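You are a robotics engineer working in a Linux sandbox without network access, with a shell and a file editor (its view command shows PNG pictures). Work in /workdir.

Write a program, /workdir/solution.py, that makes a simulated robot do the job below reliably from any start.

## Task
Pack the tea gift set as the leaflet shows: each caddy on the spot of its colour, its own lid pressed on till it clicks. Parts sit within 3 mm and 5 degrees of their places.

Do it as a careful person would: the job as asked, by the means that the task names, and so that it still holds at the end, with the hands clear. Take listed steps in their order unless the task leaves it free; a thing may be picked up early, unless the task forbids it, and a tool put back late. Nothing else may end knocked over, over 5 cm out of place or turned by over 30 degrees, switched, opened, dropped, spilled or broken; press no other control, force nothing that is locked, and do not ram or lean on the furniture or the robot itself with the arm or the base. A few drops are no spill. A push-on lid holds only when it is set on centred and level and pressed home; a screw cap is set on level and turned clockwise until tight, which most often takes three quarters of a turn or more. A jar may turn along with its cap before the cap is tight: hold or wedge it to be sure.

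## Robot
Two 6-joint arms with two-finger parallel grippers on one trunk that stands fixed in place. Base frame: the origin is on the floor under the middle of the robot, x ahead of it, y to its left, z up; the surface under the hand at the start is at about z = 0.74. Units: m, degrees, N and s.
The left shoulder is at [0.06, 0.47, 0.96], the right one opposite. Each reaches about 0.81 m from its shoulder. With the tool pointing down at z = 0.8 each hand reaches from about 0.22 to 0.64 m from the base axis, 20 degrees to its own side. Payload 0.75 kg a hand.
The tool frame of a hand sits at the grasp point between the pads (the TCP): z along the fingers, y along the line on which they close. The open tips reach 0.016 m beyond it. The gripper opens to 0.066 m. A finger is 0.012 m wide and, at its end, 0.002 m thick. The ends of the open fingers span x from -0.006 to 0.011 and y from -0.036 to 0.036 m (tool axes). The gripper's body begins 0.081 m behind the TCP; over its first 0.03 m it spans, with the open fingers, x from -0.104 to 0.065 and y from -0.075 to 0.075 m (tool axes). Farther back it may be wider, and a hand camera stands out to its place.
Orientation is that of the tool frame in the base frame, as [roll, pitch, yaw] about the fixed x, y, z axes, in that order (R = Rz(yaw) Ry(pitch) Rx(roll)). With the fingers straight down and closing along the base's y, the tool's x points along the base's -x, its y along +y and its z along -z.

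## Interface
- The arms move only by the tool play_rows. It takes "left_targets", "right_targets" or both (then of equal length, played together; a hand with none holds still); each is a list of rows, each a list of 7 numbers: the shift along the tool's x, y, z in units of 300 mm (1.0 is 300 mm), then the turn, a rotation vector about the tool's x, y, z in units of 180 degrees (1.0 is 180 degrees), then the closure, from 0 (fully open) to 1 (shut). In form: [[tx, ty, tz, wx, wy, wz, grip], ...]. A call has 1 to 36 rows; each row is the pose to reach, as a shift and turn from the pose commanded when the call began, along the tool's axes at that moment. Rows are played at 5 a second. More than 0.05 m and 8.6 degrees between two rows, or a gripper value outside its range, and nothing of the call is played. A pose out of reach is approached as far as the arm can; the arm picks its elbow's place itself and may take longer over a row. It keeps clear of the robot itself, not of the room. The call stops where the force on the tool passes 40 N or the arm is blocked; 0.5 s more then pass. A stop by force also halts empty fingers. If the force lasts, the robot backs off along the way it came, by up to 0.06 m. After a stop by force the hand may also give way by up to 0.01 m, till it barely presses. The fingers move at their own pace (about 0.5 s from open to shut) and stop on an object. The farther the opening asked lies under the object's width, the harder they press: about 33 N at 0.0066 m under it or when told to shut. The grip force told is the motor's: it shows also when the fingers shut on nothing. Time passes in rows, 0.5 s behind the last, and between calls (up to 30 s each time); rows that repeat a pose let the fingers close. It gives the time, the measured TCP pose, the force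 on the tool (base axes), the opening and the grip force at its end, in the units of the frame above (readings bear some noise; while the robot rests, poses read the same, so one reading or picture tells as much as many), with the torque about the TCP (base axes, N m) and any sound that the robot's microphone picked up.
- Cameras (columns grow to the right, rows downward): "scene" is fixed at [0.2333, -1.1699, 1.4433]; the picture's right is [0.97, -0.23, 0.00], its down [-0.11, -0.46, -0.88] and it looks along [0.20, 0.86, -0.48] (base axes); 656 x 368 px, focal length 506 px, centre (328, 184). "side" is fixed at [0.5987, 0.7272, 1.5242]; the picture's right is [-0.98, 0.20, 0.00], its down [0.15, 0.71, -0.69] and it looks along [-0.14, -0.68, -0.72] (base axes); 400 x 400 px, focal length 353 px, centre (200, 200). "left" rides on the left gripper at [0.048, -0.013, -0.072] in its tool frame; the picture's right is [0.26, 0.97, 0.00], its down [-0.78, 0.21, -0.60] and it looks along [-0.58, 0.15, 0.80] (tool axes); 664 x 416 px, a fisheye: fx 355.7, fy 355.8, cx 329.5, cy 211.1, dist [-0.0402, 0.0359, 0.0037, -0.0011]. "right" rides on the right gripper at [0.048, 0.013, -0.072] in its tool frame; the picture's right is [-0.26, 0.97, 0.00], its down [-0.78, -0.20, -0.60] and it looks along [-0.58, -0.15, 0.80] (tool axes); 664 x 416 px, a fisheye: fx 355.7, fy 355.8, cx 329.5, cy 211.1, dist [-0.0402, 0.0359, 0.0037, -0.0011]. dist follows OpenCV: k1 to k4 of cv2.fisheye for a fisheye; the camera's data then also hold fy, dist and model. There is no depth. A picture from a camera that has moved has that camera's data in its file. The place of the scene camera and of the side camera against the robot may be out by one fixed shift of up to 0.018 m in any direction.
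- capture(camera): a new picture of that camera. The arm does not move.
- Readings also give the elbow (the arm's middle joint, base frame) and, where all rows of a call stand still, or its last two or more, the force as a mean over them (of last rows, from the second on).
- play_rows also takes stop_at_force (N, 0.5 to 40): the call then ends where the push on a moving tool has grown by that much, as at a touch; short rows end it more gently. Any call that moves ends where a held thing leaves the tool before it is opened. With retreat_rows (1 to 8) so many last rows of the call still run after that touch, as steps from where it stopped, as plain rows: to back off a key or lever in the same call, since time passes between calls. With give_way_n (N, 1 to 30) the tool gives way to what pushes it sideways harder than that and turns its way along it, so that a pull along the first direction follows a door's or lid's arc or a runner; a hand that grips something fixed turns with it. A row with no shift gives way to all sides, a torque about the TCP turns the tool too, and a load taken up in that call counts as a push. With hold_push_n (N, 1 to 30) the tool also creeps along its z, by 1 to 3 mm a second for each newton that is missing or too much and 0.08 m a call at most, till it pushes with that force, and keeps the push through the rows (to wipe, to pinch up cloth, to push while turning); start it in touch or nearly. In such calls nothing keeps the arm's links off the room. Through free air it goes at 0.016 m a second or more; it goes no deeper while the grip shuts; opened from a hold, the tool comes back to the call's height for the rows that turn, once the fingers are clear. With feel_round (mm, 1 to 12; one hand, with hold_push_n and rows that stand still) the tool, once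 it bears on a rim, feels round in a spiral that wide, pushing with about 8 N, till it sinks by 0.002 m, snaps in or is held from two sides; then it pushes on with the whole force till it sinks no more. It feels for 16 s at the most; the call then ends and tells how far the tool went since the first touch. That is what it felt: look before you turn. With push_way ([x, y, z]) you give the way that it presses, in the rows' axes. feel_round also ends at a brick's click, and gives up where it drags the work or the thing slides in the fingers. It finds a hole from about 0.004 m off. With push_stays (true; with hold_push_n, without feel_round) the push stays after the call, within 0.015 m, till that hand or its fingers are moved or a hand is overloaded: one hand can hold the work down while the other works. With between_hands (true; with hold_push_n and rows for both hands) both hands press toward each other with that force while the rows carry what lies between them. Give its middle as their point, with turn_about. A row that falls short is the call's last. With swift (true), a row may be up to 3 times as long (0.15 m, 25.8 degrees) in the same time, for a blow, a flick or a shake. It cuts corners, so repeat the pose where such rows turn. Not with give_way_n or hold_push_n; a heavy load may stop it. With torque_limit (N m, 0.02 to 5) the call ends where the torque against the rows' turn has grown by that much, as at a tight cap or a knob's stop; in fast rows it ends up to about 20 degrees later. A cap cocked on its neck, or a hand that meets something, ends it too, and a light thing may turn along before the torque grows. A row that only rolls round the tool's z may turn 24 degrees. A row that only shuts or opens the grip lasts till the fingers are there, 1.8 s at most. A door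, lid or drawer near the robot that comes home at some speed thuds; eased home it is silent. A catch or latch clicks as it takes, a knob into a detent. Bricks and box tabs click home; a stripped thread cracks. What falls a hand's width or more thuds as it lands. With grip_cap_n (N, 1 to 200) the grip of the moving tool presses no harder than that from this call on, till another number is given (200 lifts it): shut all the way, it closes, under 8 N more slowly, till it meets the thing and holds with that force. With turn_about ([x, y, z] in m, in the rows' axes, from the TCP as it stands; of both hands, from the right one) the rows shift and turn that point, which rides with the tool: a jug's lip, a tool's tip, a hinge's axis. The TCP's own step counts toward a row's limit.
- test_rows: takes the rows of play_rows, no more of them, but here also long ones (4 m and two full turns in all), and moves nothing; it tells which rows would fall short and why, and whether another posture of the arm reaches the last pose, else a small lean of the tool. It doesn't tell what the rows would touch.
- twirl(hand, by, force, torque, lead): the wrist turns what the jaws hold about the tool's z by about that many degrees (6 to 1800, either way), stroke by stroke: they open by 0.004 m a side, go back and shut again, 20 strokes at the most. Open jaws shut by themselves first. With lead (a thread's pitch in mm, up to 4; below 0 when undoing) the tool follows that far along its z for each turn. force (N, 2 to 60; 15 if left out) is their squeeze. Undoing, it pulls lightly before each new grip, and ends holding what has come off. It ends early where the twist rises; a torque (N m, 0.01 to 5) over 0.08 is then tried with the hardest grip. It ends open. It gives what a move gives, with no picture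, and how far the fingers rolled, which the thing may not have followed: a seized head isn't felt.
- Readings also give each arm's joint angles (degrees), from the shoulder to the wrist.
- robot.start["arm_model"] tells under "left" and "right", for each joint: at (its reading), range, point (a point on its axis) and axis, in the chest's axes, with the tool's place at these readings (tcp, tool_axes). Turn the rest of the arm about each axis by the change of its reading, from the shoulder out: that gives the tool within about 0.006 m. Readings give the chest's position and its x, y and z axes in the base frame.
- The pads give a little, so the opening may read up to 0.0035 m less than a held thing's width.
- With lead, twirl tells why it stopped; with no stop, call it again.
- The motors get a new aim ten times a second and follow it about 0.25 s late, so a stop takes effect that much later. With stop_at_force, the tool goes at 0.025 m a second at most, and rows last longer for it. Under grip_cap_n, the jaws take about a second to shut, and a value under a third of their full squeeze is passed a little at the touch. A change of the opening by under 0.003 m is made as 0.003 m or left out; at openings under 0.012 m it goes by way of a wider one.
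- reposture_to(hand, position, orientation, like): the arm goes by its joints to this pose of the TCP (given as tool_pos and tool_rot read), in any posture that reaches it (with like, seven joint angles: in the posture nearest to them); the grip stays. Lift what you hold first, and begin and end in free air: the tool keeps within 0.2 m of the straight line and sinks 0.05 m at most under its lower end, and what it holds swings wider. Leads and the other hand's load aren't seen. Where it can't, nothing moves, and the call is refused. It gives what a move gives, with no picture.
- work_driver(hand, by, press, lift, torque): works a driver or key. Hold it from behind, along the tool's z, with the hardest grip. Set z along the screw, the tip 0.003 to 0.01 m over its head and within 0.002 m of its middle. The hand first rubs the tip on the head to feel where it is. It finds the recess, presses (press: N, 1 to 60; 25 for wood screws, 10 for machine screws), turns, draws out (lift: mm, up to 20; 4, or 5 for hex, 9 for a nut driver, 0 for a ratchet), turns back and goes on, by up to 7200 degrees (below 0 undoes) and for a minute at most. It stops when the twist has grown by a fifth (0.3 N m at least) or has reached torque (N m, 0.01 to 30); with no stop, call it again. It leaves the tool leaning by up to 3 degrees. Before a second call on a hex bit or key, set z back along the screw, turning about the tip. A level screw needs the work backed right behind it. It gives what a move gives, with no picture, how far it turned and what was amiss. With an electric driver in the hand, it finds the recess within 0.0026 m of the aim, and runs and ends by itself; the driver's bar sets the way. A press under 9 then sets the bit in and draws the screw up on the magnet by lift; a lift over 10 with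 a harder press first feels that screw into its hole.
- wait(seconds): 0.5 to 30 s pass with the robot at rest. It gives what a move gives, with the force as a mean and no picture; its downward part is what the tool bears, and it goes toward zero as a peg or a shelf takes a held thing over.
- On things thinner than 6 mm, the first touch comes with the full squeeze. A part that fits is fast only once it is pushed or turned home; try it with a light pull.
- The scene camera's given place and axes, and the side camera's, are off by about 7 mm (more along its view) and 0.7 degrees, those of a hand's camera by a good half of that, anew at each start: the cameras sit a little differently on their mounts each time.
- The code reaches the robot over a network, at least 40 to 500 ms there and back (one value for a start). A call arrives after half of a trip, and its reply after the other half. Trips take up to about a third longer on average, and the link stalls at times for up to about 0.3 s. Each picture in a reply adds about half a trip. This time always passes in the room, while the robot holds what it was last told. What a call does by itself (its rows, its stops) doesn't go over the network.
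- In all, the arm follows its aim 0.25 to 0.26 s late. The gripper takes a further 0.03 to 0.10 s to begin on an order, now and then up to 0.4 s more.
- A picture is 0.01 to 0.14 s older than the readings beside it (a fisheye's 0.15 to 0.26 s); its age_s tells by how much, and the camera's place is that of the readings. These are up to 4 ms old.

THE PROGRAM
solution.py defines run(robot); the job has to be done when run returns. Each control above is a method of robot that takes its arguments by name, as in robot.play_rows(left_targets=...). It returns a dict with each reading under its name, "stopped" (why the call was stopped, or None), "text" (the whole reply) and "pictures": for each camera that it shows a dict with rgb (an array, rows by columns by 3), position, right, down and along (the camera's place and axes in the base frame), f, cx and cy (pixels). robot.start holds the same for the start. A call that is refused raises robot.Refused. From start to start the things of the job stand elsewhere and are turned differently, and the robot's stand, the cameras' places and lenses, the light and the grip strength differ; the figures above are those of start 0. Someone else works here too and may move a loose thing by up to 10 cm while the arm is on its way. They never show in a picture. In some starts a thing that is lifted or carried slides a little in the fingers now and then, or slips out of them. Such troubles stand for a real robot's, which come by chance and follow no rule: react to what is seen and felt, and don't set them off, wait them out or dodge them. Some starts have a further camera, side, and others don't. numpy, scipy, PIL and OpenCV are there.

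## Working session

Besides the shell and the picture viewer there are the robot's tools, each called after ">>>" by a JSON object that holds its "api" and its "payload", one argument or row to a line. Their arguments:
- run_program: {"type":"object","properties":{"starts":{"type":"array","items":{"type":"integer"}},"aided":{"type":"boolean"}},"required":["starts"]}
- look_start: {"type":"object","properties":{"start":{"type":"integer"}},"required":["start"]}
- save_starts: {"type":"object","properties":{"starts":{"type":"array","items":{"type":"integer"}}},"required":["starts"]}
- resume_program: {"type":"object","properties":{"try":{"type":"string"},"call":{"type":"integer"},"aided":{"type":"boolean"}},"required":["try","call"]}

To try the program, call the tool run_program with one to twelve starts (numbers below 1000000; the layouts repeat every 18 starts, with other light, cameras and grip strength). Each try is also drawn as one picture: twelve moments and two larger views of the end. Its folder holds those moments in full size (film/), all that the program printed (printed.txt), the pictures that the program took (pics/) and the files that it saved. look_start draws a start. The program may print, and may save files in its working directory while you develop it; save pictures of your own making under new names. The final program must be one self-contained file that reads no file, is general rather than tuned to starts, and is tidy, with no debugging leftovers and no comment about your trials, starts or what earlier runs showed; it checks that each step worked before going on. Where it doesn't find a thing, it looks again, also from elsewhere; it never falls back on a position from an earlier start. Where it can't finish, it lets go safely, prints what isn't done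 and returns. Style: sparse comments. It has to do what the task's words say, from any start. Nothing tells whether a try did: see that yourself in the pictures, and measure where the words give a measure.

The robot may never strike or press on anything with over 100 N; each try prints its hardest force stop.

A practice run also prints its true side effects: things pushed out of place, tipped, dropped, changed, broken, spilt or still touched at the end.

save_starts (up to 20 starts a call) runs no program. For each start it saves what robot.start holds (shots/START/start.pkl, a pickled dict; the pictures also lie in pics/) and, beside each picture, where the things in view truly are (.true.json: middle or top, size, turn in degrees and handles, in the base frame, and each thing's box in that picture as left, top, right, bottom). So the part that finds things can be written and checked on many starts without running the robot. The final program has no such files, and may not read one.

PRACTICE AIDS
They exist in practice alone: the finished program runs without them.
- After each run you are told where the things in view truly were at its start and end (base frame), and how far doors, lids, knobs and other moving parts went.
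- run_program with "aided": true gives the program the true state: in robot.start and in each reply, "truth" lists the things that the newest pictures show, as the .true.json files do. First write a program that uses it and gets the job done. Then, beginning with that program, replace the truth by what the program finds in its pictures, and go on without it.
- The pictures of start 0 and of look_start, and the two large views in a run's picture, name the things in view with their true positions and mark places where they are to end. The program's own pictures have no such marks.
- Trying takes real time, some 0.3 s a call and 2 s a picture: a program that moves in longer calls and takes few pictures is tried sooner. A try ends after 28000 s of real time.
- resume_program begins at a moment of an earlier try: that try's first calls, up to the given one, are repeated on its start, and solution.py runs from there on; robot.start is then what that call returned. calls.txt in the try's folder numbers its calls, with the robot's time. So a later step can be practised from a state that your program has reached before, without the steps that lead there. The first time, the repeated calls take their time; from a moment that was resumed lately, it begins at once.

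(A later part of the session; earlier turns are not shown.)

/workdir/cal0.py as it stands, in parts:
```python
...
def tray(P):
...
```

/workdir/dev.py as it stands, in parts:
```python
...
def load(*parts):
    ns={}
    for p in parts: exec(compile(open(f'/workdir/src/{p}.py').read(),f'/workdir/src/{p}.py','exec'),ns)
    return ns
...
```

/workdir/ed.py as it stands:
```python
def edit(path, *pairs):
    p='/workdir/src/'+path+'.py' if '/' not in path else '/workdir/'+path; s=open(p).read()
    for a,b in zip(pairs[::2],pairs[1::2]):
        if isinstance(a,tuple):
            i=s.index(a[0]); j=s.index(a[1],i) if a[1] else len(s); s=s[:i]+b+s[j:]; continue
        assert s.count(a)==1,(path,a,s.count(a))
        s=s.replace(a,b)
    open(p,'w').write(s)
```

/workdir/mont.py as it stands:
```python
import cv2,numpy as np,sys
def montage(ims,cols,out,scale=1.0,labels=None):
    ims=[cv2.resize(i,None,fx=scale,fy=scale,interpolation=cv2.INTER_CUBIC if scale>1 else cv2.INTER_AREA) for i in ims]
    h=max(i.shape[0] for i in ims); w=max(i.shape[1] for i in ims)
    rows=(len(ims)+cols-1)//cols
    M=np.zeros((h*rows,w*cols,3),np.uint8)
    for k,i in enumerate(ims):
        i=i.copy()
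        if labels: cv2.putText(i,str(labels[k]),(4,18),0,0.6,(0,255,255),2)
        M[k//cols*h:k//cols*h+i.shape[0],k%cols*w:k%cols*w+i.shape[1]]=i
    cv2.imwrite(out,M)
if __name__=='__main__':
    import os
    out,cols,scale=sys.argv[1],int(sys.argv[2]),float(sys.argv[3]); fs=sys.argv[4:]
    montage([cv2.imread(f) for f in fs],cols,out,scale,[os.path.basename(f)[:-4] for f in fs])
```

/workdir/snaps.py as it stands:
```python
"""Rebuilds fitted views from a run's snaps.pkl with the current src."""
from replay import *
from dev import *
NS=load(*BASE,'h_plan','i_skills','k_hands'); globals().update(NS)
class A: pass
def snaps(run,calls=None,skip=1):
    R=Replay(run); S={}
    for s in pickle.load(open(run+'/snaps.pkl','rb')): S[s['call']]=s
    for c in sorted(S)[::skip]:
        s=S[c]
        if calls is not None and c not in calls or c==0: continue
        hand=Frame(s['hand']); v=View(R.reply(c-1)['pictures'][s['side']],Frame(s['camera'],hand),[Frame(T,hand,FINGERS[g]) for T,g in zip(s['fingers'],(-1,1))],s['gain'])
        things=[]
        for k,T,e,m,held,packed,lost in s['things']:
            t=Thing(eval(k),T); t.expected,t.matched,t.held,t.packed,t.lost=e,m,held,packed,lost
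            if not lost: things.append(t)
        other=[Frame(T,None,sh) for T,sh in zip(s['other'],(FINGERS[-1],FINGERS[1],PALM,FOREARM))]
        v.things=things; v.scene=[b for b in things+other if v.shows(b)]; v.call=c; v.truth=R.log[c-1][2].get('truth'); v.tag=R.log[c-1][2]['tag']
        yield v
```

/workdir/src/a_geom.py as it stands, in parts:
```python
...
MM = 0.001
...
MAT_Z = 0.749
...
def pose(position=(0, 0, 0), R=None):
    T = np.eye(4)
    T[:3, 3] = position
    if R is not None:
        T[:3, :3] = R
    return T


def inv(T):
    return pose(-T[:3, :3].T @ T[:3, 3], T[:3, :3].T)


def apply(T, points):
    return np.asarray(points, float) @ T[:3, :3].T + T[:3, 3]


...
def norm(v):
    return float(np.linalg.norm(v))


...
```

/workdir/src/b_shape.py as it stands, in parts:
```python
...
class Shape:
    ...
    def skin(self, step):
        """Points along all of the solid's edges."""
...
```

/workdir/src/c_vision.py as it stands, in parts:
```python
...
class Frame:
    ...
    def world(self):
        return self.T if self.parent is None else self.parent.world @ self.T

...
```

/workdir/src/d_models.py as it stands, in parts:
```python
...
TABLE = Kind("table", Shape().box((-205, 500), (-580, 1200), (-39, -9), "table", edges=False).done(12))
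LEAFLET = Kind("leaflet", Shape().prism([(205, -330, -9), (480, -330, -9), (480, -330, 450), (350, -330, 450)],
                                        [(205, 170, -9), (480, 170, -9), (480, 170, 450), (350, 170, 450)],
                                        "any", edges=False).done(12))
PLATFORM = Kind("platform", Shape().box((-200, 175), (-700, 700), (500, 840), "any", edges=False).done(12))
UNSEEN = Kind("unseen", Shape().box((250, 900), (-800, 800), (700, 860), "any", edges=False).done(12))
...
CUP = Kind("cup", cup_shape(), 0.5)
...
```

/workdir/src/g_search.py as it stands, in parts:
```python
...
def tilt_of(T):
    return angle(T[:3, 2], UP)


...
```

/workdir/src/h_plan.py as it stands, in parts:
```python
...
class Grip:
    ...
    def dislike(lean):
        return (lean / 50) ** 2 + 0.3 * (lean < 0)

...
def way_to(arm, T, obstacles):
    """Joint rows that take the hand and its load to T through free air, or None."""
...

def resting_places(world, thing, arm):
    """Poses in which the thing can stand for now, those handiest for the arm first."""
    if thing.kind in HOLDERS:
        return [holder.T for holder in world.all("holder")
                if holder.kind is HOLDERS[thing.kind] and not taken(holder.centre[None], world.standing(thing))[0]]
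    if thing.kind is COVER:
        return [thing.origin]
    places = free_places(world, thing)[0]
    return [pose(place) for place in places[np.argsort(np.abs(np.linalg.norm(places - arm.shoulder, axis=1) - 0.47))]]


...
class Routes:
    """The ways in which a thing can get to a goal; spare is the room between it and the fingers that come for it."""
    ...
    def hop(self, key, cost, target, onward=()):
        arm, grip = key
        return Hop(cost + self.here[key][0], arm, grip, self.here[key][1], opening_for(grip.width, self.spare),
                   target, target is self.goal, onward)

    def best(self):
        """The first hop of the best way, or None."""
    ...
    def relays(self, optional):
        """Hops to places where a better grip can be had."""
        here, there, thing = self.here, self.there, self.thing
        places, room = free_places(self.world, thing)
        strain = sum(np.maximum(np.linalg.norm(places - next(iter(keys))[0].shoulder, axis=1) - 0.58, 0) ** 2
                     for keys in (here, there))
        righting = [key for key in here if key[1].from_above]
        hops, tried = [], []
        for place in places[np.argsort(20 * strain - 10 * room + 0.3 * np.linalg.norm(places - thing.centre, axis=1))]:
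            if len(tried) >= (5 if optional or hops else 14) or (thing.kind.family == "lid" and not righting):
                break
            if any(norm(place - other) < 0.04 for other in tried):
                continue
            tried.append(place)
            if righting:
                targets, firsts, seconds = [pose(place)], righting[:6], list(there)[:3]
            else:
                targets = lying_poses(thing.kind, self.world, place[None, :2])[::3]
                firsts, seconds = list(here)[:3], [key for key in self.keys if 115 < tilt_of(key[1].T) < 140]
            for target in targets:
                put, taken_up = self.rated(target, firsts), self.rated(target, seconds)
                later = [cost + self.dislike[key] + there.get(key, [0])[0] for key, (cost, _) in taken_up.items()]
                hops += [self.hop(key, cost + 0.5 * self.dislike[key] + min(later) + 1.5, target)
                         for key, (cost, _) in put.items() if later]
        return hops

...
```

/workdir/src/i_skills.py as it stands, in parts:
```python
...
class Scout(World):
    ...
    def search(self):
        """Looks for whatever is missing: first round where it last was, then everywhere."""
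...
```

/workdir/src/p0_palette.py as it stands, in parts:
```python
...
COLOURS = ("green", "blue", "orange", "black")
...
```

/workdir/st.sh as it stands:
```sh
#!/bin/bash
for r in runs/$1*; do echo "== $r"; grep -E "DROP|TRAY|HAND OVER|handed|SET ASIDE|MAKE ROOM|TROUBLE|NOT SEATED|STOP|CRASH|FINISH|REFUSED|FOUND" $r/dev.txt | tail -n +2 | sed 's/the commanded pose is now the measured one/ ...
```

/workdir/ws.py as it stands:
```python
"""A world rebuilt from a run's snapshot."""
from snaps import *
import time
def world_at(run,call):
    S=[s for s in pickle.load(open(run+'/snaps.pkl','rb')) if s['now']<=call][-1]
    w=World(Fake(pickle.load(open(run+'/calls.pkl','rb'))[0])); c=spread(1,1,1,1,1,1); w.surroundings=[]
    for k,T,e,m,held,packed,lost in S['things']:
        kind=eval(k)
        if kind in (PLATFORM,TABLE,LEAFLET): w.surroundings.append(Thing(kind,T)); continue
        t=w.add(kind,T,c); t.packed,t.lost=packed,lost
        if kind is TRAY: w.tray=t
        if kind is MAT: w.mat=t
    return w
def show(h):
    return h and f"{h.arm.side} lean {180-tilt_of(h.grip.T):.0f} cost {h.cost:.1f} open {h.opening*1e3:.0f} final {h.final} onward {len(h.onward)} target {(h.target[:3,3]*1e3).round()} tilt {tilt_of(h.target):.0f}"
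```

```bash
cd /workdir; ./st.sh 034 170 22 | grep -v truth | head -120
```

```text
== runs/034_start3102
[547 1041s] DROP places restored
[558 1084s] NOT SEATED green caddy [3.9 0.1 0.1] 51/62 est-true [0.6 0.5 1.8] tilt 0.1/0
[564 1111s] NOT SEATED blue caddy [3.1 0.1 0.1] 32/41 est-true [1.  0.  1.8] tilt 0.1/0
[570 1140s] NOT SEATED orange caddy [3.2 0.1 0. ] 36/47 est-true [ 0.6 -0.1  1.8] tilt 0.0/0
[576 1167s] NOT SEATED black caddy [4.  0.1 0. ] 30/34 est-true [ 0.7 -0.3  1.8] tilt 0.0/0
[582 1193s] NOT SEATED cup [ 3.8 -0.   0. ] 88/107 est-true [-0.2 -0.6 -0.6] tilt 0.0/0
[588 1221s] NOT SEATED cup [3.8 0.  0. ] 137/156 est-true [ 0.7  0.2 -0.6] tilt 0.0/0
[754 1479s] FINISH MB 613 unfilled [] failures 6 lag [[[-0.1, -0.5, -0.0, -0.1, -0.1, -0.1], [0.0, -0.0, 0.1, 0.1, 0.1, 0.1]], [[-0.1, 0.2, -0.4, -0.1, -0.1, -0.3], [-0.1
== runs/034_start3103
[199 464s] TROUBLE something has moved
[206 487s] FOUND [('cup', 373, 86, 1)] missing [] 3s
[503 1036s] DROP places restored
[514 1081s] NOT SEATED green caddy [3.4 0.2 0.1] 46/54 est-true [0.4 0.4 1.9] tilt 0.1/0
[520 1108s] NOT SEATED blue caddy [3.7 0.1 0. ] 34/49 est-true [ 0.6 -0.3  1.8] tilt 0.0/0
[526 1136s] NOT SEATED orange caddy [3.6 0.1 0.1] 37/49 est-true [0.2 0.1 1.8] tilt 0.1/0
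[532 1164s] NOT SEATED black caddy [3.9 0.1 0. ] 27/35 est-true [ 0.6 -0.1  1.8] tilt 0.0/0
[538 1190s] NOT SEATED cup [ 3.9 -0.   0. ] 79/90 est-true [-0.1 -0.5 -0.6] tilt 0.0/0
[544 1220s] NOT SEATED cup [ 3.8 -0.   0. ] 120/149 est-true [ 0.6  0.1 -0.6] tilt 0.0/0
[682 1444s] FINISH MB 612 unfilled [] failures 7 lag [[[-0.1, -0.3, -0.0, -0.2, -0.1, -0.1], [-0.0, 0.1, -0.0, 0.1, 0.0, 0.0]], [[-0.1, -0.1, 0.1, 0.1, -0.1, -0.2], [-0.1
== runs/034_start3112
[158 398s] TROUBLE something has moved
[164 410s] FOUND [('blue cad', 574, 501, 1)] missing [] 2s
[242 579s] STOP row 10 (left hand): the held thing left the tool; 
[242 579s] TROUBLE the left arm was stopped on its way
[250 591s] FOUND [('green ca', 533, 178, 89)] missing [] 9s
[342 787s] STOP row 6 (right hand): the held thing left the tool; 
[342 787s] TROUBLE the right arm was stopped on its way
[351 809s] FOUND [] missing ['black caddy'] 4s
[367 843s] FOUND [] missing ['black caddy'] 9s
[384 886s] FOUND [] missing ['black caddy'] 13s
[403 944s] FOUND [] missing ['black caddy'] 12s
[433 1052s] FOUND [] missing ['black caddy'] 4s
[449 1090s] FOUND [] missing ['black caddy'] 10s
[466 1137s] FOUND [] missing ['black caddy'] 14s
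[485 1197s] FOUND [] missing ['black caddy'] 13s
[502 1248s] TROUBLE the black caddy is not to be seen
[509 1281s] FOUND [] missing ['black caddy'] 3s
[525 1320s] FOUND [] missing ['black caddy'] 7s
[542 1366s] FOUND [('black ca', 674, -658, 104)] missing [] 14s
[550 1411s] TROUBLE something has moved
[556 1424s] FOUND [] missing ['black caddy'] 3s
[573 1466s] FOUND [] missing ['black caddy'] 11s
== runs/034_start3113
[74 204s] TROUBLE the long divider doesn't go in
[182 471s] TROUBLE something has moved
[190 491s] FOUND [('green ca', 603, 218, 0)] missing [] 3s
[363 863s] TROUBLE the black lid needs another grip
[591 1365s] DROP places restored
[602 1411s] NOT SEATED green caddy [3.3 0.2 0.1] 42/45 est-true [0.2 0.8 1.9] tilt 0.1/0
[608 1441s] NOT SEATED blue caddy [4.5 0.1 0. ] 38/42 est-true [-0.5  0.3  1.8] tilt 0.0/0
[613 1461s] NOT SEATED orange caddy [3.3 0.1 0. ] 38/47 est-true [-0.7  0.1  1.8] tilt 0.0/0
[619 1489s] NOT SEATED black caddy [4.9 0.1 0.1] 35/42 est-true [ 0.2 -0.1  1.8] tilt 0.1/0
[625 1518s] NOT SEATED cup [3.2 0.  0. ] 106/129 est-true [-1.   0.2 -0.6] tilt 0.0/0
[630 1537s] NOT SEATED cup [3.5 0.  0. ] 130/137 est-true [-0.8  0.6 -0.6] tilt 0.0/0
[797 1873s] FINISH MB 612 unfilled [] failures 9 lag [[[-0.0, -0.1, -0.2, -0.1, -0.1, -0.1], [-0.1, 0.1, 0.0, 0.1, 0.1, 0.1]], [[0.1, -0.2, 0.1, -0.2, -0.2, -0.1], [0.1, 
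== runs/034_start3114
[239 524s] STOP row 6 (left hand): the held thing left the tool; 
[239 524s] TROUBLE the left arm was stopped on its way
[245 533s] FOUND [('green ca', 567, 396, 90)] missing [] 6s
[253 572s] TROUBLE something has moved
[259 583s] FOUND [('green ca', 500, 395, 91)] missing [] 7s
[458 956s] STOP row 5 (left hand): the held thing left the tool; 
[458 956s] TROUBLE the lift was stopped
[468 972s] FOUND [('cup', 529, 201, 0)] missing [] 3s
[574 1172s] DROP places restored
[586 1226s] NOT SEATED green caddy [4.1 0.1 0. ] 39/46 est-true [0.6 0.1 1.8] tilt 0.0/0
[592 1254s] NOT SEATED blue caddy [4.3 0.1 0.1] 37/52 est-true [-0.  -0.6  1.8] tilt 0.1/0
[597 1272s] NOT SEATED orange caddy [3.1 0.2 0. ] 41/57 est-true [ 0.3 -0.5  1.9] tilt 0.0/0
[603 1299s] NOT SEATED black caddy [3.  0.1 0. ] 32/41 est-true [ 0.6 -1.   1.8] tilt 0.0/0
[609 1327s] NOT SEATED cup [ 3.5 -0.   0. ] 113/129 est-true [ 0.9 -0.5 -0.6] tilt 0.0/0
[614 1346s] NOT SEATED cup [ 4.4 -0.   0. ] 110/126 est-true [ 0.8 -0.  -0.6] tilt 0.0/0
[740 1566s] STOP row 5 (right hand): the held thing left the tool; 
[740 1566s] TROUBLE the lift was stopped
[748 1581s] FOUND [('cover', 493, -409, 0)] missing [] 3s
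[785 1658s] FINISH MB 612 unfilled [] failures 10 lag [[[-0.0, -0.2, 0.2, -0.0, 0.0, -0.1], [0.1, -0.0, 0.0, 0.2, 0.1, 0.2]], [[0.0, -0.3, 0.1, -0.0, -0.1, -0.0], [0.1, -
== runs/034_start3117
[383 933s] TROUBLE something has moved
[392 960s] FOUND [('black li', 430, 142, 0)] missing [] 3s
[548 1340s] DROP places restored
[560 1397s] NOT SEATED green caddy [3.5 0.2 0. ] 40/46 est-true [0.6 0.4 1.9] tilt 0.0/0
[566 1428s] NOT SEATED blue caddy [3.9 0.1 0.1] 34/45 est-true [0.8 0.2 1.8] tilt 0.1/0
[571 1447s] NOT SEATED orange caddy [3.  0.2 0. ] 28/41 est-true [0.7 1.  1.9] tilt 0.0/0
[577 1477s] NOT SEATED black caddy [2.3 0.1 0. ] 34/39 est-true [1.9 0.  1.8] tilt 0.0/0
[583 1508s] NOT SEATED cup [ 2.8 -0.   0. ] 107/125 est-true [ 0.9 -0.2 -0.6] tilt 0.0/0
[588 1527s] NOT SEATED cup [ 2.6 -0.   0. ] 122/142 est-true [ 1.3  0.2 -0.6] tilt 0.0/0
[734 1856s] FINISH MB 613 unfilled [] failures 7 lag [[[-0.1, -0.5, 0.0, -0.0, -0.1, -0.1], [-0.1, 0.1, 0.2, 0.2, 0.0, -0.0]], [[-0.1, -0.0, -0.0, -0.1, -0.1, -0.2], [-0.
== runs/034_start3121
[72 204s] TROUBLE something has moved
[78 215s] FOUND [('short di', 465, -120, 0)] missing [] 4s
[499 1056s] DROP places restored
[510 1101s] NOT SEATED green caddy [1.9 0.2 0.1] 37/48 est-true [1.5 1.2 1.9] tilt 0.1/0
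[516 1130s] NOT SEATED blue caddy [2.6 0.2 0. ] 37/43 est-true [1.1 0.4 1.9] tilt 0.0/0
[522 1160s] NOT SEATED orange caddy [2.  0.1 0. ] 35/39 est-true [1.2 0.8 1.8] tilt 0.0/0
[528 1188s] NOT SEATED black caddy [2.7 0.1 0. ] 24/33 est-true [1.7 0.2 1.8] tilt 0.0/0
[534 1218s] NOT SEATED cup [ 3. -0.  0.] 63/78 est-true [ 1.   0.4 -0.6] tilt 0.0/0
[540 1248s] NOT SEATED cup [ 3.5 -0.   0. ] 104/134 est-true [ 0.7  0.9 -0.6] tilt 0.0/0
[698 1511s] FINISH MB 613 unfilled [] failures 7 lag [[[-0.1, -0.4, 0.2, -0.1, -0.1, -0.1], [-0.0, 0.0, 0.1, -0.0, 0.1, 0.1]], [[-0.0, -0.1, 0.1, 0.0, -0.1, -0.2], [-0.0,
== runs/034_start3135
[334 673s] TROUBLE something has moved
[341 691s] FOUND [('orange l', 431, 161, 0)] missing [] 5s
[412 831s] TROUBLE the black lid needs another grip
[566 1138s] DROP places restored
[578 1190s] NOT SEATED green caddy [3.5 0.2 0. ] 41/44 est-true [0.7 0.4 1.9] tilt 0.0/0
[584 1218s] NOT SEATED blue caddy [4.2 0.1 0.1] 36/45 est-true [0.1 0.3 1.8] tilt 0.1/0
[589 1235s] NOT SEATED orange caddy [3.3 0.2 0. ] 44/50 est-true [-0.1  0.3  1.9] tilt 0.0/0
[595 1264s] NOT SEATED black caddy [3.5 0.1 0. ] 38/44 est-true [ 0.8 -0.7  1.8] tilt 0.0/0
[601 1292s] NOT SEATED cup [ 3.4 -0.   0. ] 97/116 est-true [-0.2 -0.2 -0.6] tilt 0.0/0
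[606 1309s] NOT SEATED cup [ 3.5 -0.   0. ] 120/140 est-true [-0.2  0.2 -0.6] tilt 0.0/0
[810 1648s] FINISH MB 613 unfilled [] failures 8 lag [[[-0.1, -0.2, 0.0, -0.0, -0.2, -0.2], [-0.1, 0.2, 0.2, 0.3, 0.1, 0.1]], [[0.0, -0.0, -0.0, -0.1, -0.0, -0.1], [0.0, 
```

```bash
cd /workdir; grep -n "black" runs/034_start3112/dev.txt | cut -c1-200 | head -30
```

```text
1:[47 105s] FOUND [('cover', 544, -399, 0), ('long div', 540, -219, 0), ('short di', 424, -19, 0), ('short di', 385, -21, 0), ('short di', 464, -19, 0), ('green ca', 691, 274, 0), ('blue cad', 556, 44
3:[47 105s] MAT [-0.5 -0.1 -0.  -0.   0.   0. ] ['green', 'blue', 'orange', 'black'] worst [('est-true [ 0.5 -1.3 -0.8] tilt 0.1/0', 'short divider'), ('est-true [-1.   0.4 -0.1] tilt 0.0/0', 'orange 
176:[315 731s] PICK black caddy left lean 10 x 2 cost 1.9  open 64 tilt 16 relay [389.  60. 749.] at [643. 450. 774.] q [  4.  52.  59. -19.  62.  -7.]
188:[332 761s] PICK black caddy right lean 28 x -2 cost 0.3  open 64 tilt 0 final at [389.  61. 778.] q [57. 47. 71.  3. 35. -3.]
197:[351 809s] FOUND [] missing ['black caddy'] 4s
198:[351 809s]  truth [('black tea', 182, 20, 70, 90)]
199:[367 843s] FOUND [] missing ['black caddy'] 9s
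200:[367 843s]  truth [('black tea', 182, 20, 70, 90)]
201:[384 886s] FOUND [] missing ['black caddy'] 13s
202:[384 886s]  truth [('black tea', 182, 20, 70, 90)]
203:[403 944s] FOUND [] missing ['black caddy'] 12s
204:[403 944s]  truth [('black tea', 182, 20, 70, 90)]
205:[420 995s] FOUND [] missing ['black caddy'] 12s
206:[420 995s]  truth [('black tea', 182, 20, 70, 90)]
210:[433 1052s] FOUND [] missing ['black caddy'] 4s
211:[433 1052s]  truth [('black tea', 182, 20, 70, 90)]
212:[449 1090s] FOUND [] missing ['black caddy'] 10s
213:[449 1090s]  truth [('black tea', 182, 20, 70, 90)]
214:[466 1137s] FOUND [] missing ['black caddy'] 14s
215:[466 1137s]  truth [('black tea', 182, 20, 70, 90)]
216:[485 1197s] FOUND [] missing ['black caddy'] 13s
217:[485 1197s]  truth [('black tea', 182, 20, 70, 90)]
218:[502 1248s] FOUND [] missing ['black caddy'] 13s
219:[502 1248s]  truth [('black tea', 182, 20, 70, 90)]
220:[502 1248s] TROUBLE the black caddy is not to be seen
221:[509 1281s] FOUND [] missing ['black caddy'] 3s
222:[509 1281s]  truth [('black tea', 182, 20, 70, 90)]
223:[525 1320s] FOUND [] missing ['black caddy'] 7s
224:[525 1320s]  truth [('black tea', 182, 20, 70, 90)]
225:[542 1366s] FOUND [('black ca', 674, -658, 104)] missing [] 14s
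```

```bash
cd /workdir; awk -F'[][ ]' '$2>=315 && $2<=351' runs/034_start3112/dev.txt | cut -c1-200; cat t78.py; cat t79.py; cat > t87.py <<'EOF'
import pickle,sys,numpy as np
np.set_printoptions(precision=3,suppress=True,linewidth=200)
run,c=sys.argv[1],int(sys.argv[2])
log=pickle.load(open(run+'/calls.pkl','rb'))[1]
for i in range(c-3,c+2):
    n,k,r=log[i-1]
    print(i,n,r['tag'][1:],r['time'],r['right_tool_pos'],r['left_tool_pos'],r.get('stopped'),r.get('heard'))
    for key in k:
        if key.endswith('targets') and i==c: print(np.array(k[key])[:14]*[300,300,300,180,180,180,1])
print(log[c-1][2]['text'][:1500])
EOF
python t87.py runs/034_start3112 342
```

```text
[315 731s]  released 75/93 off [-0.3  0.1  0.2 -0.   0.   0. ] est-true [ 2.6  2.  -0.2] tilt 0.0/0
[315 731s] SITS green caddy [0.3 0.1 0. ] 75/93 est-true [ 2.6  2.  -0.3] tilt 0.0/0
[315 731s] PICK black caddy left lean 10 x 2 cost 1.9  open 64 tilt 16 relay [389.  60. 749.] at [643. 450. 774.] q [  4.  52.  59. -19.  62.  -7.]
[317 737s]  watch 89/101 moved [ 0.4 -0.9 -0.6 -0.5 -0.3  0. ] est-true [-2.2  1.3 -0.2] tilt 16.6/16
[319 739s]  watch 93/111 moved [ 0.1 -0.1  0.1 -0.1 -0.3  0. ] est-true [-2.2  1.3 -0.1] tilt 16.7/16
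[321 742s]   settle 2 [0.7 0.5] [ 0.1 -0.2 -0.1]
[322 744s]   jaws 40 -> 46.7 33.1 [-1.5  0.7 -0.4  0.   0.2  0.2]
[324 746s]  hold 81/107 moved [ 1.9  0.1 -0.9 -0.1  0.3  0. ] w 46.7 est-true [-2.7  1.4 -0.1] tilt 16.6/16
[326 753s]  hold 94/108 moved [-0.  -0.2  0.1  0.3  0.1 -0. ] w 46.7 est-true [ 1.8 -1.5  0.4] tilt 0.3/1
[327 756s]   settle 1 [0.4 0.7] [-0.1 -0.  -0.2]
[328 756s]  hold 78/107 moved [-0.3 -0.2 -0.1  0.3 -0.2 -0. ] w 46.7 est-true [ 1.6 -1.7  0.3] tilt 0.4/1
[329 758s]   settle 1 [0.9 0.3] [-0.1  0.2 -0.1]
[330 759s]   jaws 65 -> 64.8 0.0 [ 0.2 -0.1  0.1  0.  -0.   0. ]
[332 761s]  released 94/105 off [ 0.1  0.9 -0.   0.   0.  -0. ] est-true [ 2.2 -1.3 -0.4] tilt 0.0/0
[332 761s] PICK black caddy right lean 28 x -2 cost 0.3  open 64 tilt 0 final at [389.  61. 778.] q [57. 47. 71.  3. 35. -3.]
[335 775s]  watch 109/113 moved [ 0.1  0.5  0.  -0.  -0.   0. ] est-true [ 2.3 -0.8 -0.4] tilt 0.0/0
[337 777s]  watch 112/117 moved [-0.1 -0.1  0.1 -0.  -0.   0. ] est-true [ 2.2 -0.9 -0.3] tilt 0.0/0
[338 780s]   settle 1 [0.5 0.9] [0.2 0.1 0.2]
[339 782s]   jaws 40 -> 46.4 32.1 [-0.3  0.9  0.4 -0.  -0.1  0.2]
[341 783s]  hold 103/108 moved [ 0.   0.2 -0.6 -0.2 -0.2  0.1] w 46.4 est-true [ 2.  -1.3  0.5] tilt 0.5/0
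[342 787s] STOP play_rows stopped in row 6 (right hand): the held thing left the tool; the commanded pose is now the measured one
[342 787s] TEXT heard: thud | stopped in row 6 (right hand): the held thing left the tool; the commanded pose is now the measured one
[342 787s] TROUBLE the right arm was stopped on its way
[351 809s] FOUND [] missing ['black caddy'] 4s
[351 809s]  truth [('black tea', 182, 20, 70, 90)]
"""natural slips: where and outcome"""
import pickle,glob,os,re,numpy as np
n=0;rows=[]
for run in sorted(glob.glob('runs/0*_start*')):
    st=int(run.split('start')[1])
    if not os.path.exists(run+'/calls.pkl') or not os.path.exists(run+'/dev.txt'): continue
    D=open(run+'/dev.txt').read().split('\n')
    if any('DROP' in l for l in D) or 900<=st<2000 or 4000<=st<5000: continue
    s,L=pickle.load(open(run+'/calls.pkl','rb'))
    if len(L)<350: continue
    n+=1
    for i,(nm,k,r) in enumerate(L):
        if r.get('stopped') and 'left the tool' in r['stopped']:
            side='left' if 'left hand' in r['stopped'] else 'right'
            pick=[l for l in D if ' PICK ' in l and int(l[1:].split()[0])<=i][-1]
            j=max(j for j in range(i) if L[j][2].get('tag',())[-1:]==('jaws',) and side+'_targets' in L[j][1]) if 'tag' in r else i
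            p0=np.array(L[j][2][side+'_tool_pos']); p=np.array(r[side+'_tool_pos'])
            f=[l for l in D if ' FOUND ' in l and int(l[1:].split()[0])>i][:1]
            print(run[5:],i+1,' '.join(pick.split('PICK')[1].split()[:2]),r.get('tag',())[-1:],'rise',round((p[2]-p0[2])*1e3),'away',round(np.linalg.norm(p[:2]-p0[:2])*1e3),'t',round(r['time']-L[j][2]['time'],1),r.get('heard'),f and f[0].split('FOUND')[1][:50])
print(n,'runs')
"""carry heights over all kinds"""
from ws import *
import sys
G=way_to.__globals__; out=[]
for run in sys.argv[2:]:
    w=world_at(run,70)
    for t in w.things:
        if t.kind in HOLDERS: t.packed=False
    P=[(LONG,0,0,90),(SHORT,0,-PITCH,0),(SHORT,0,PITCH,0),*[(CADDIES[c],ROW,(1.5-k)*PITCH,0) for k,c in enumerate(COLOURS)],*[(LIDS[c],ROW,(1.5-k)*PITCH,0) for k,c in enumerate(COLOURS)],(CUP,-ROW,.5*PITCH,0),(COVER,0,0,90)]
    for kind,x,y,yaw in P:
        goal=w.tray.T@pose(np.multiply([x,y,FLOOR+47.5*(kind.family=='lid')],MM),rot_z(yaw))
        for th in [t for t in w.things if t.kind is kind and not t.packed][:1+3*(kind is CUP)]:
            G['RANDOM'].bit_generator.state=np.random.default_rng(1).bit_generator.state
            hop=Routes(w,th,goal).best()
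            if not hop or hop.onward: continue
            arm=hop.arm; T0=th.T
            q=arm.joints(reachable(arm,shifted(hop.hand,.03*UP))); arm.q=q; arm.hand=Frame(arm.true(q)); arm.width=hop.grip.width
            th.T,th.parent,arm.held=inv(hop.hand)@th.T,arm.hand,th
            rise=rise_for(kind,hop.final); ob=Obstacles(w.standing())
            hand=stance(arm,kind,hop.target,inv(th.T),opening_for(arm.width),rise,ob,1.5*MM)[1]
            t=time.process_time(); p=way_to(arm,shifted(hand,rise*UP),ob); t=time.process_time()-t
            load=apply(th.T,th.shape.skin(.015))
            if p:
                Hs=[arm.true(q) for q in p]; low=[apply(H,load)[:,2].min()-MAT_Z for H in Hs]
                tilt=max(tilt_of(H@th.T) for H in Hs)-max(tilt_of(T0),tilt_of(hop.target))
                out.append((run[5:],kind.name,kind.family,len(p),t,max(low)*1e3,np.mean(low)*1e3,tilt,min(apply(H,load)[:,0].min() for H in Hs)))
            else: out.append((run[5:],kind.name,kind.family,0,t,0,0,0,0)); print(run,kind.name,'no way')
            th.T,th.parent,arm.held=T0,None,None
pickle.dump(out,open(sys.argv[1],'wb'))
for f in sorted({o[2] for o in out}):
    A=np.array([o[3:] for o in out if o[2]==f and o[3]]); print(f"{f:14}",len(A),'rows, s, top, mean, tilt, minx: mean',A.mean(0).round(2),'max',A.max(0).round(1),'minx',A[:,-1].min().round(3))
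339 play_rows ('pick', 'jaws') 781.7 [0.3878, 0.0559, 0.803] [0.306, 0.4679, 1.0083] None None
340 play_rows () 783.4 [0.3879, 0.0566, 0.832] [0.3059, 0.468, 1.0082] None NoneTraceback (most recent call last):
  File "/workdir/t87.py", line 7, in <module>
    print(i,n,r['tag'][1:],r['time'],r['right_tool_pos'],r['left_tool_pos'],r.get('stopped'),r.get('heard'))
                           ~^^^^^^^^
KeyError: 'time'
```

```bash
cd /workdir; sed -i "s/r\['time'\],r\['right_tool_pos'\],r\['left_tool_pos'\]/r.get('time'),r.get('right_tool_pos'),r.get('left_tool_pos')/" t87.py; python t87.py runs/034_start3112 342 | cut -c1-220 | head -50; python t78.py | tail -42 | cut -c1-170
```

```text
339 play_rows ('pick', 'jaws') 781.7 [0.3878, 0.0559, 0.803] [0.306, 0.4679, 1.0083] None None
340 play_rows () 783.4 [0.3879, 0.0566, 0.832] [0.3059, 0.468, 1.0082] None None
341 capture ('check_hold',) None None None None None
342 play_rows ('place', 'carry', 'travel') 787.4 [0.4271, 0.0384, 0.8933] [0.3061, 0.468, 1.0082] stopped in row 6 (right hand): the held thing left the tool; the commanded pose is now the measured one thud
[[  -4.9      0.336   -7.974   -0.12     0.043   -0.011    0.4  ]
 [ -10.39     0.716  -18.491   -0.143    0.043   -0.032    0.4  ]
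 [ -17.761   -0.799  -32.379   -0.098    0.038    0.062    0.4  ]
 [ -26.943  -11.34   -46.705   -0.019   -0.005    0.496    0.4  ]
 [ -21.336  -36.343  -36.122    0.573    1.708    1.655    0.4  ]
 [ -23.051  -67.673  -36.135    1.388    1.637    3.023    0.4  ]
 [ -23.31  -102.901  -37.119    2.298    1.56     4.544    0.4  ]
 [ -21.675 -140.133  -39.269    3.256    1.479    6.138    0.4  ]
 [ -18.092 -177.141  -42.542    4.207    1.4      7.714    0.4  ]
 [ -12.96  -211.736  -46.638    5.1      1.328    9.186    0.4  ]
 [  -6.981 -242.171  -51.091    5.891    1.266   10.482    0.4  ]
 [  -0.682 -267.374  -54.896    6.55     1.216   11.56     0.4  ]
 [   7.366 -286.289  -53.223    7.054    1.179   12.383    0.4  ]
 [  20.058 -294.787  -40.92     7.196    1.61    12.959    0.4  ]]
343 reposture_to ('recover', 'sync') 788.3 [0.4268, 0.038, 0.893] [0.3061, 0.468, 1.0082] None None
time: 787.4
left_tool_pos: [0.3061, 0.468, 1.0082]
left_tool_rot: [-177.4, -0.6, -177.8]
left_ft_force: [0.7, 0.6, -0.5]
left_moment: [-0.03, 0.1, -0.03]
left_width: 0.0648
left_finger_force: 0.0
left_joint angles: [-1.7, -20.1, 0.0, 120.5, 2.7, 80.2, 0.0]
left_elbow: [0.013, 0.469, 1.2619]
right_tool_pos: [0.4271, 0.0384, 0.8933]
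right_tool_rot: [177.7, 27.6, -124.5]
right_ft_force: [2.5, 3.0, 0.2]
right_moment: [-0.13, 0.03, -0.04]
right_width: 0.0394
right_finger_force: 0.1
right_joint angles: [53.1, 41.8, 0.0, 62.5, 4.5, 48.4, -5.2]
right_elbow: [0.2071, -0.2749, 1.1441]
right joints allow a turn about the tool's z of: [180.0, -170.0]
chest position: [-0.0, 0.0, 0.9599]
chest axes: [[1.0, 0.0, 0.0], [0.0, 1.0, 0.0], [0.0, 0.0, 1.0]]
heard: thud
stopped in row 6 (right hand): the held thing left the tool; the commanded pose is now the measured one
015_start28 325 green caddy ('pick',) rise 45 away 2 t 2.4 None  [('green ca', 574, 83, 0)] missing [] 1s
019_start33 55 long divider ('pick',) rise 28 away 2 t 1.9 None  [] missing ['long divider'] 2s
019_start36 453 cup left ('travel',) rise 88 away 57 t 4.9 None  [('cup', 368, 386, 88)] missing [] 1s
020_start37 530 cover right ('travel',) rise 158 away 54 t 6.2 thud  [('cover', 511, -417, 0)] missing [] 1s
021_start47 560 cover right ('travel',) rise 121 away 58 t 6.6 thud  [('cover', 518, -472, 0)] missing [] 1s
023_start210 160 blue caddy ('travel',) rise 68 away 22 t 4.9 None  [('blue cad', 555, 290, 0)] missing [] 0s
023_start214 242 black caddy ('pick',) rise 33 away 2 t 2.1 None  [('black ca', 649, 458, 12)] missing [] 1s
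023_start214 488 cup left ('travel',) rise 120 away 59 t 5.4 None  [('cup', 692, 177, 0)] missing [] 1s
023_start215 321 black lid ('pick',) rise 29 away 2 t 2.0 None  [('black li', 198, 319, 2)] missing [] 0s
023_start215 568 cover right ('pick',) rise 33 away 3 t 1.6 None  [('cover', 503, -377, 0)] missing [] 1s
023_start215 591 cover right ('pick',) rise 33 away 2 t 1.4 None  [('cover', 502, -380, 0)] missing [] 1s
028_start2023 477 cup left ('travel',) rise 73 away 20 t 4.9 None  [('cup', 580, 103, 0)] missing [] 1s
029_start2026 215 orange caddy ('travel',) rise 73 away 85 t 5.3 None  [('orange c', 415, 93, 91)] missing [] 1s
030_start2031 317 black caddy ('pick',) rise 30 away 1 t 1.6 None  [('black ca', 342, 299, 0)] missing [] 0s
030_start2031 562 cup left ('pick',) rise 29 away 0 t 2.1 None  [('cup', 443, 239, 0)] missing [] 1s
030_start2032 56 long divider ('pick',) rise 28 away 1 t 2.0 None  [('long div', 535, -219, 180)] missing [] 3s
030_start2032 599 black caddy ('travel',) rise 121 away 93 t 6.0 None  [('black ca', 491, 57, 89)] missing [] 7s
032_start5005 211 orange caddy ('pick',) rise 26 away 3 t 2.0 None  [('orange c', 441, 155, 0)] missing [] 2s
032_start5007 280 black caddy ('pick',) rise 30 away 1 t 1.8 None  [('black ca', 384, 59, 0)] missing [] 3s
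032_start5007 632 cup left ('pick',) rise 32 away 2 t 2.2 None  [('cup', 398, 132, 0)] missing [] 2s
032_start5009 432 cup left ('travel',) rise 112 away 58 t 5.7 None  [('cup', 473, 166, 0)] missing [] 2s
032_start5012 215 orange caddy ('travel',) rise 136 away 153 t 6.9 thud  [] missing ['orange caddy'] 3s
033_start5023 207 green caddy ('travel',) rise 88 away 73 t 6.8 None  [('green ca', 377, 235, 90)] missing [] 13s
033_start5023 524 cup right ('travel',) rise 90 away 57 t 7.8 thud  [('cup', 409, -190, 88)] missing [] 5s
034_start3112 242 green caddy ('travel',) rise 91 away 177 t 6.0 None  [('green ca', 533, 178, 89)] missing [] 9s
034_start3112 342 black caddy ('travel',) rise 90 away 43 t 5.7 thud  [] missing ['black caddy'] 4s
81 runs
```

```bash
cd /workdir; cat > t88.py <<'EOF'
"""draws the mid-carry slips from above"""
from ws import *
import cv2
from mont import montage
C=[('019_start36',453),('023_start210',160),('023_start214',488),('028_start2023',477),('029_start2026',215),('030_start2032',599),('032_start5009',432),('032_start5012',215),('033_start5023',207),('033_start5023',524),('034_start3112',242),('034_start3112',342),('034_start3114',239)]
ims=[]
for run,c in C:
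    run='runs/'+run
    if not os.path.exists(run+'/snaps.pkl'): continue
    L=pickle.load(open(run+'/calls.pkl','rb'))[1]; S=pickle.load(open(run+'/snaps.pkl','rb'))
    r=L[c-1][2]; side='left' if 'left hand' in r['stopped'] else 'right'
    s=[s for s in S if s['now']<c][-1]; im=np.full((330,500,3),255,np.uint8)
    P=lambda p:(int(300-p[1]*500),int(330-(p[0]-.2)*500))
    for k,T,e,m,held,packed,lost in s['things']:
        kind=eval(k)
        if kind in (PLATFORM,LEAFLET,UNSEEN): continue
        pts=np.array([P(p) for p in apply(T,kind.shape.skin(.01))]); cv2.polylines(im,[cv2.convexHull(pts)],True,(0,0,255) if held else (0,0,0),1)
        if held: name=kind.name; start=T[:3,3]
    q=[x[2] for x in L[:c-1] if side+'_tool_pos' in x[2]][-1]; d=np.subtract(r[side+'_tool_pos'],q[side+'_tool_pos'])
    cv2.arrowedLine(im,P(start),P(start+d),(0,0,255),2)
    nxt=[x for x in S if x['now']>c+3]
    for x in nxt[:14]:
        f=[t for t,u in zip(x['things'],s['things']) if u[4] and not t[6] and not t[4]]
        if f: cv2.circle(im,P(apply(f[0][1],[0,0,.025])),12,(255,0,0),2); name+=f' tilt {tilt_of(f[0][1]):.0f}'; break
    cv2.putText(im,f'{run[9:]} {name} h{(start[2]+d[2]-MAT_Z)*1e3:.0f} {r["stopped"][18:27]}',(5,15),0,.5,(0,0,0),1); ims.append(im)
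montage(ims,4,'v/r.png',1.0,['']*len(ims))
EOF
export OMP_NUM_THREADS=1; timeout 500 python t88.py 2>&1 | tail -3
```

```text
(no output)
```

View /workdir/v/r.png

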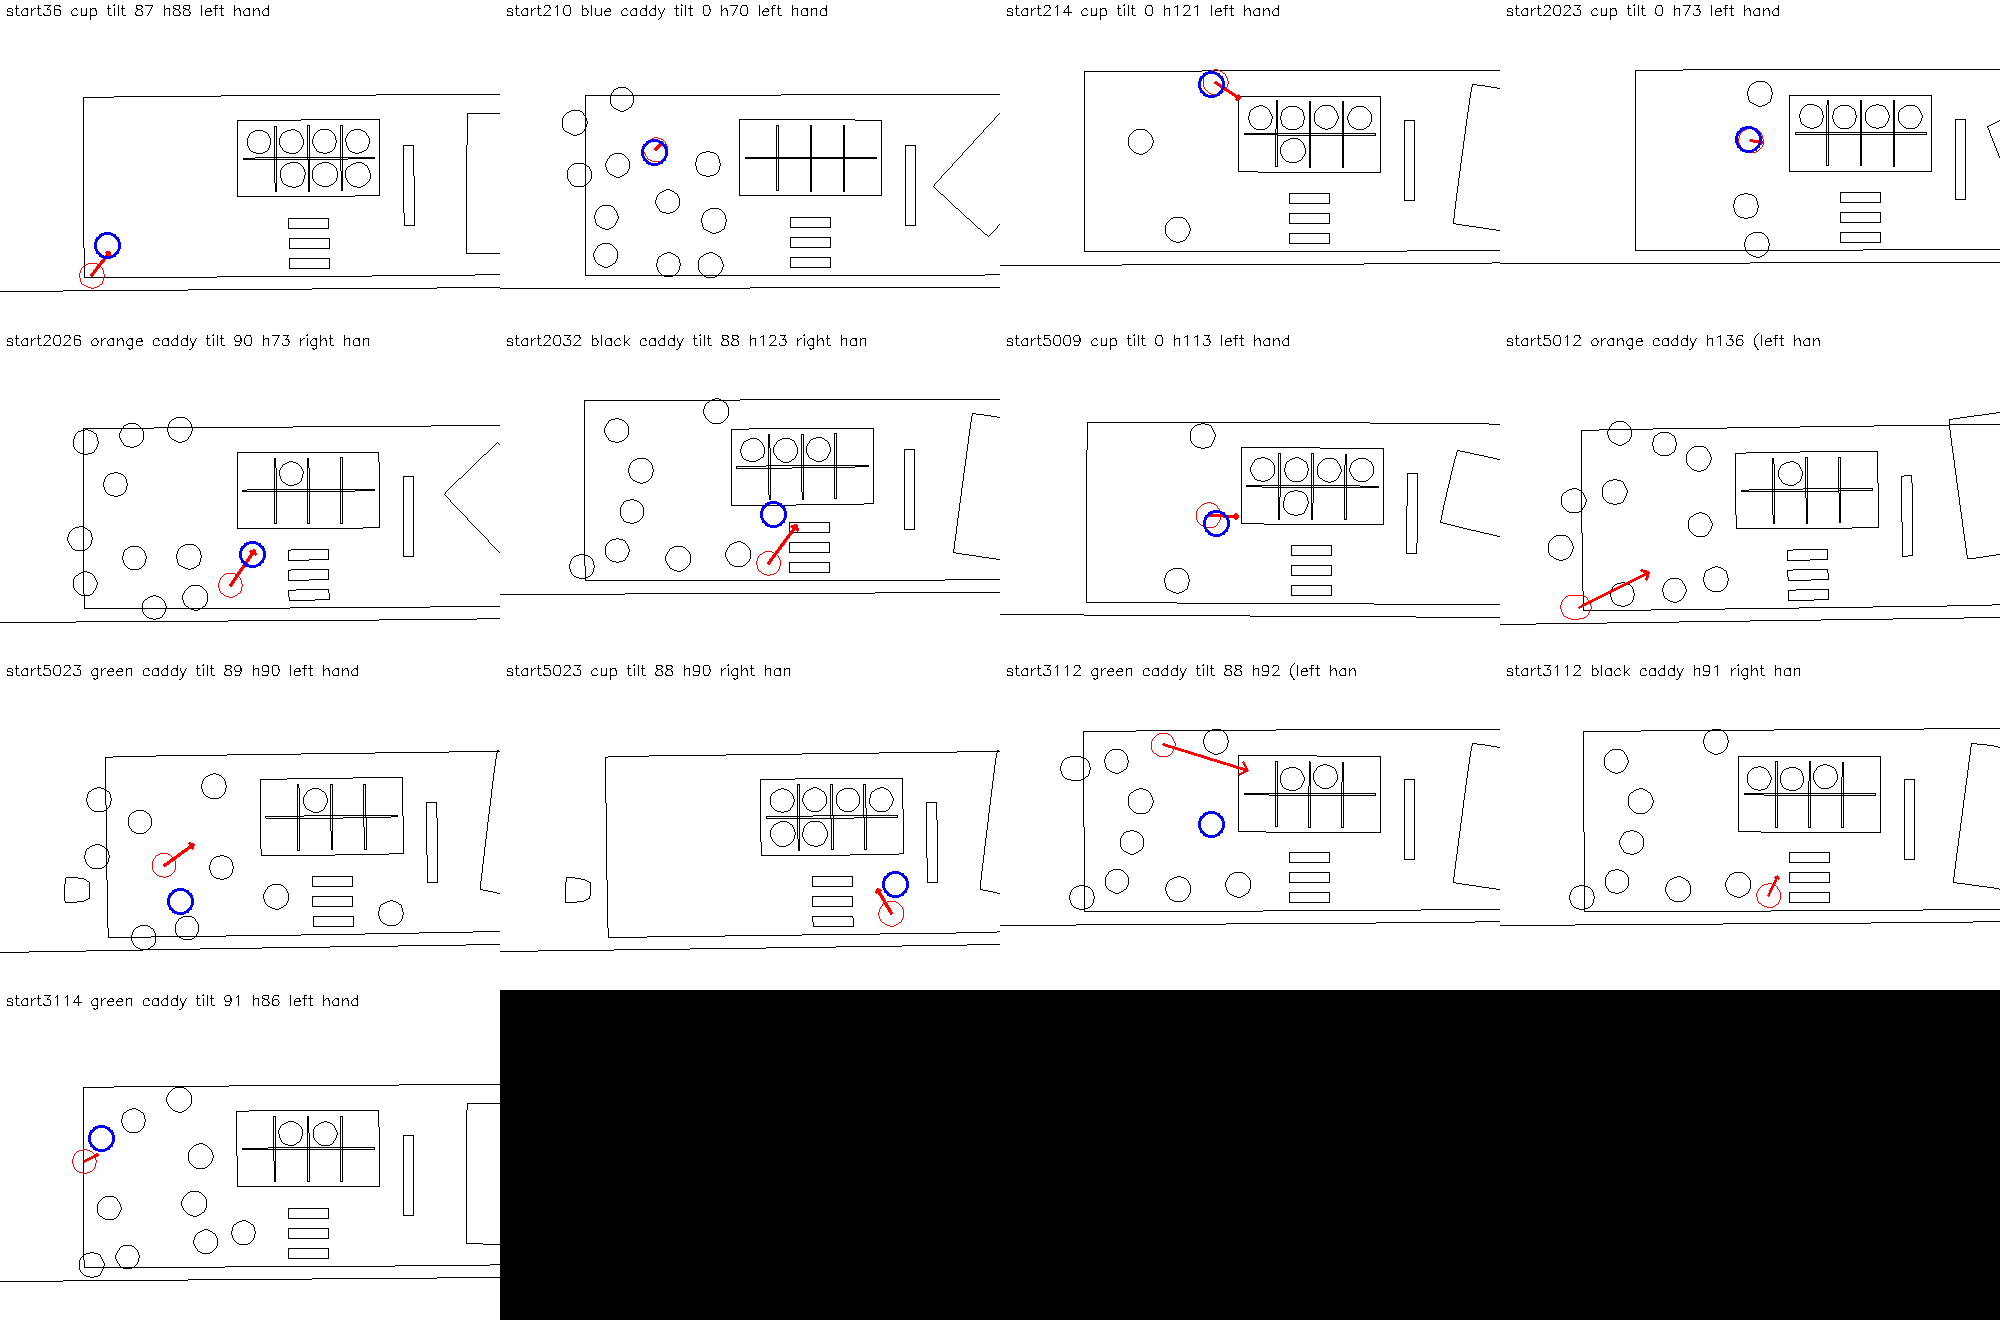

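```bash
cd /workdir; cat > t89.py <<'EOF'
"""relay places chosen for the far places"""
from ws import *
import sys
G=way_to.__globals__; out=[]
for run in sys.argv[1:]:
    picks=[(int(re.match(r'\[(\d+)',l)[1]),l) for l in open(run+'/dev.txt') if ' PICK ' in l and 'relay' in l and 'tilt 0' in l]
    for c,l in picks[:4]:
        w=world_at(run,c); at=np.array(re.search(r'at \[([^]]*)\]',l)[1].split(),float)*MM
        th=min((t for t in w.things if t.kind.round),key=lambda t:norm(t.centre-at))
        if th.kind is CUP:
            free=[y for y in (-.5,.5,-1.5,1.5) if not any(t.packed and norm(apply(inv(w.tray.T),t.T[:3,3])[:2]-[-.033,y*.066])<.01 for t in w.things)]
            y=min(free,key=lambda y:abs(w.tray.T[1,3]+y*.066)); goal=w.tray.T@pose([-.033,y*.066,.008])
        else: goal=w.tray.T@pose([.033,(1.5-COLOURS.index(th.kind.colour))*.066,.008+.0475*(th.kind.family=='lid')])
        h=Routes(w,th,goal).best(); edge=apply(w.mat.T,[-.205,0,0])[0]
        print(run[9:],th.kind.name,re.search(r'cost \S+',l)[0],re.search(r'relay \[[^]]*\]',l)[0],'->',show(h),'edge',round((h.target[0,3]-edge)*1e3),flush=True)
EOF
python - <<'EOF'
from ed import edit
edit('h_plan',
'''def resting_places(''','''def brink(world, places):
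    """Grows from 0 to 1 toward the table's near edge, over which a thing that slips out may roll."""
    return np.maximum(1 - (apply(inv(world.mat.T), places)[..., 0] - TABLE.shape.low[0]) / 0.15, 0)


def resting_places(''',
'''    return [pose(place) for place in places[np.argsort(np.abs(np.linalg.norm(places - arm.shoulder, axis=1) - 0.47))]]
''','''    strain = np.abs(np.linalg.norm(places - arm.shoulder, axis=1) - 0.47)
    return [pose(place) for place in places[np.argsort(strain + 0.2 * brink(world, places))]]
''',
'''        hops, tried = [], []
        for place in places[np.argsort(20 * strain - 10 * room + 0.3 * np.linalg.norm(places - thing.centre, axis=1))]:
''','''        detour, risk = np.linalg.norm(places - thing.centre, axis=1), brink(self.world, places)
        hops, tried = [], []
        for place in places[np.argsort(20 * strain - 10 * room + 0.3 * detour + 0.8 * risk)]:
''',
'''                hops += [self.hop(key, cost + 0.5 * self.dislike[key] + min(later) + 1.5, target)
''','''                extra = 1.5 + 1.5 * brink(self.world, place)
                hops += [self.hop(key, cost + 0.5 * self.dislike[key] + min(later) + extra, target)
''')
EOF
export OMP_NUM_THREADS=1; timeout 570 python t89.py runs/034_start3112 runs/033_start5016 runs/033_start5025 runs/033_start5021 runs/033_start5029 runs/033_start5023 runs/032_start5010 runs/032_start5004 2>&1 | cut -c1-170 | head -40
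```

```text
start3112 orange caddy cost 2.1 relay [439.  61. 749.] -> left lean 0 cost 2.3 open 64 final False onward 0 target [464.  61. 749.] tilt 0 edge 130
start5016 orange caddy cost 1.8 relay [392.  83. 749.] -> left lean 0 cost 2.0 open 64 final False onward 0 target [417.  84. 749.] tilt 0 edge 130
start5016 black caddy cost 1.7 relay [392.  84. 749.] -> left lean 0 cost 2.0 open 64 final False onward 0 target [417.  84. 749.] tilt 0 edge 130
start5016 black lid cost 1.7 relay [342.  83. 749.] -> left lean 0 cost 2.0 open 64 final False onward 0 target [417.  84. 749.] tilt 0 edge 130
start5025 orange caddy cost 2.2 relay [387.  58. 749.] -> left lean 0 cost 3.1 open 64 final False onward 0 target [387.  58. 749.] tilt 0 edge 55
start5025 black caddy cost 1.8 relay [387.  58. 749.] -> left lean 0 cost 2.8 open 64 final False onward 0 target [387.  58. 749.] tilt 0 edge 55
start5025 orange lid cost 2.1 relay [412.  83. 749.] -> left lean 0 cost 2.5 open 64 final False onward 0 target [437.  83. 749.] tilt 0 edge 105
start5021 black caddy cost 2.0 relay [409. 110. 749.] -> left lean 28 cost 2.7 open 64 final False onward 0 target [459. -66. 749.] tilt 0 edge 130
start5021 cup cost 1.8 relay [384. -66. 749.] -> left lean 20 cost 0.2 open 65 final True onward 0 target [556.  62. 757.] tilt 0 edge 227
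start5029 blue lid cost 2.0 relay [442.   8. 749.] -> left lean 28 cost 2.5 open 64 final False onward 0 target [467. -41. 749.] tilt 0 edge 130
start5029 orange lid cost 1.7 relay [442.   9. 749.] -> left lean 10 cost 2.2 open 64 final False onward 0 target [442.   9. 749.] tilt 0 edge 105
start5029 black lid cost 1.7 relay [442.   9. 749.] -> left lean 10 cost 2.2 open 64 final False onward 0 target [442.   9. 749.] tilt 0 edge 105
start5029 cup cost 2.5 relay [442. -41. 749.] -> left lean 47 cost 1.7 open 65 final True onward 0 target [562. -23. 757.] tilt 0 edge 225
start5010 blue lid cost 1.7 relay [338. -14. 749.] -> left lean 10 cost 1.9 open 64 final False onward 0 target [413. -14. 749.] tilt 0 edge 130
start5010 orange lid cost 1.5 relay [338. -14. 749.] -> left lean 10 cost 1.8 open 64 final False onward 0 target [413. -14. 749.] tilt 0 edge 130
start5010 black lid cost 1.6 relay [338. -14. 749.] -> left lean 10 cost 1.8 open 64 final False onward 0 target [413. -14. 749.] tilt 0 edge 130
start5010 cup cost 2.0 relay [388.  11. 749.] -> left lean 41 cost 1.3 open 65 final True onward 0 target [510. -86. 757.] tilt 0 edge 226
start5004 black caddy cost 1.7 relay [338.  62. 749.] -> left lean 0 cost 1.9 open 64 final False onward 0 target [413.  62. 749.] tilt 0 edge 129
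start5004 cup cost 1.7 relay [338.  87. 749.] -> left lean 10 cost 0.2 open 65 final True onward 0 target [509.  81. 757.] tilt 0 edge 226
```

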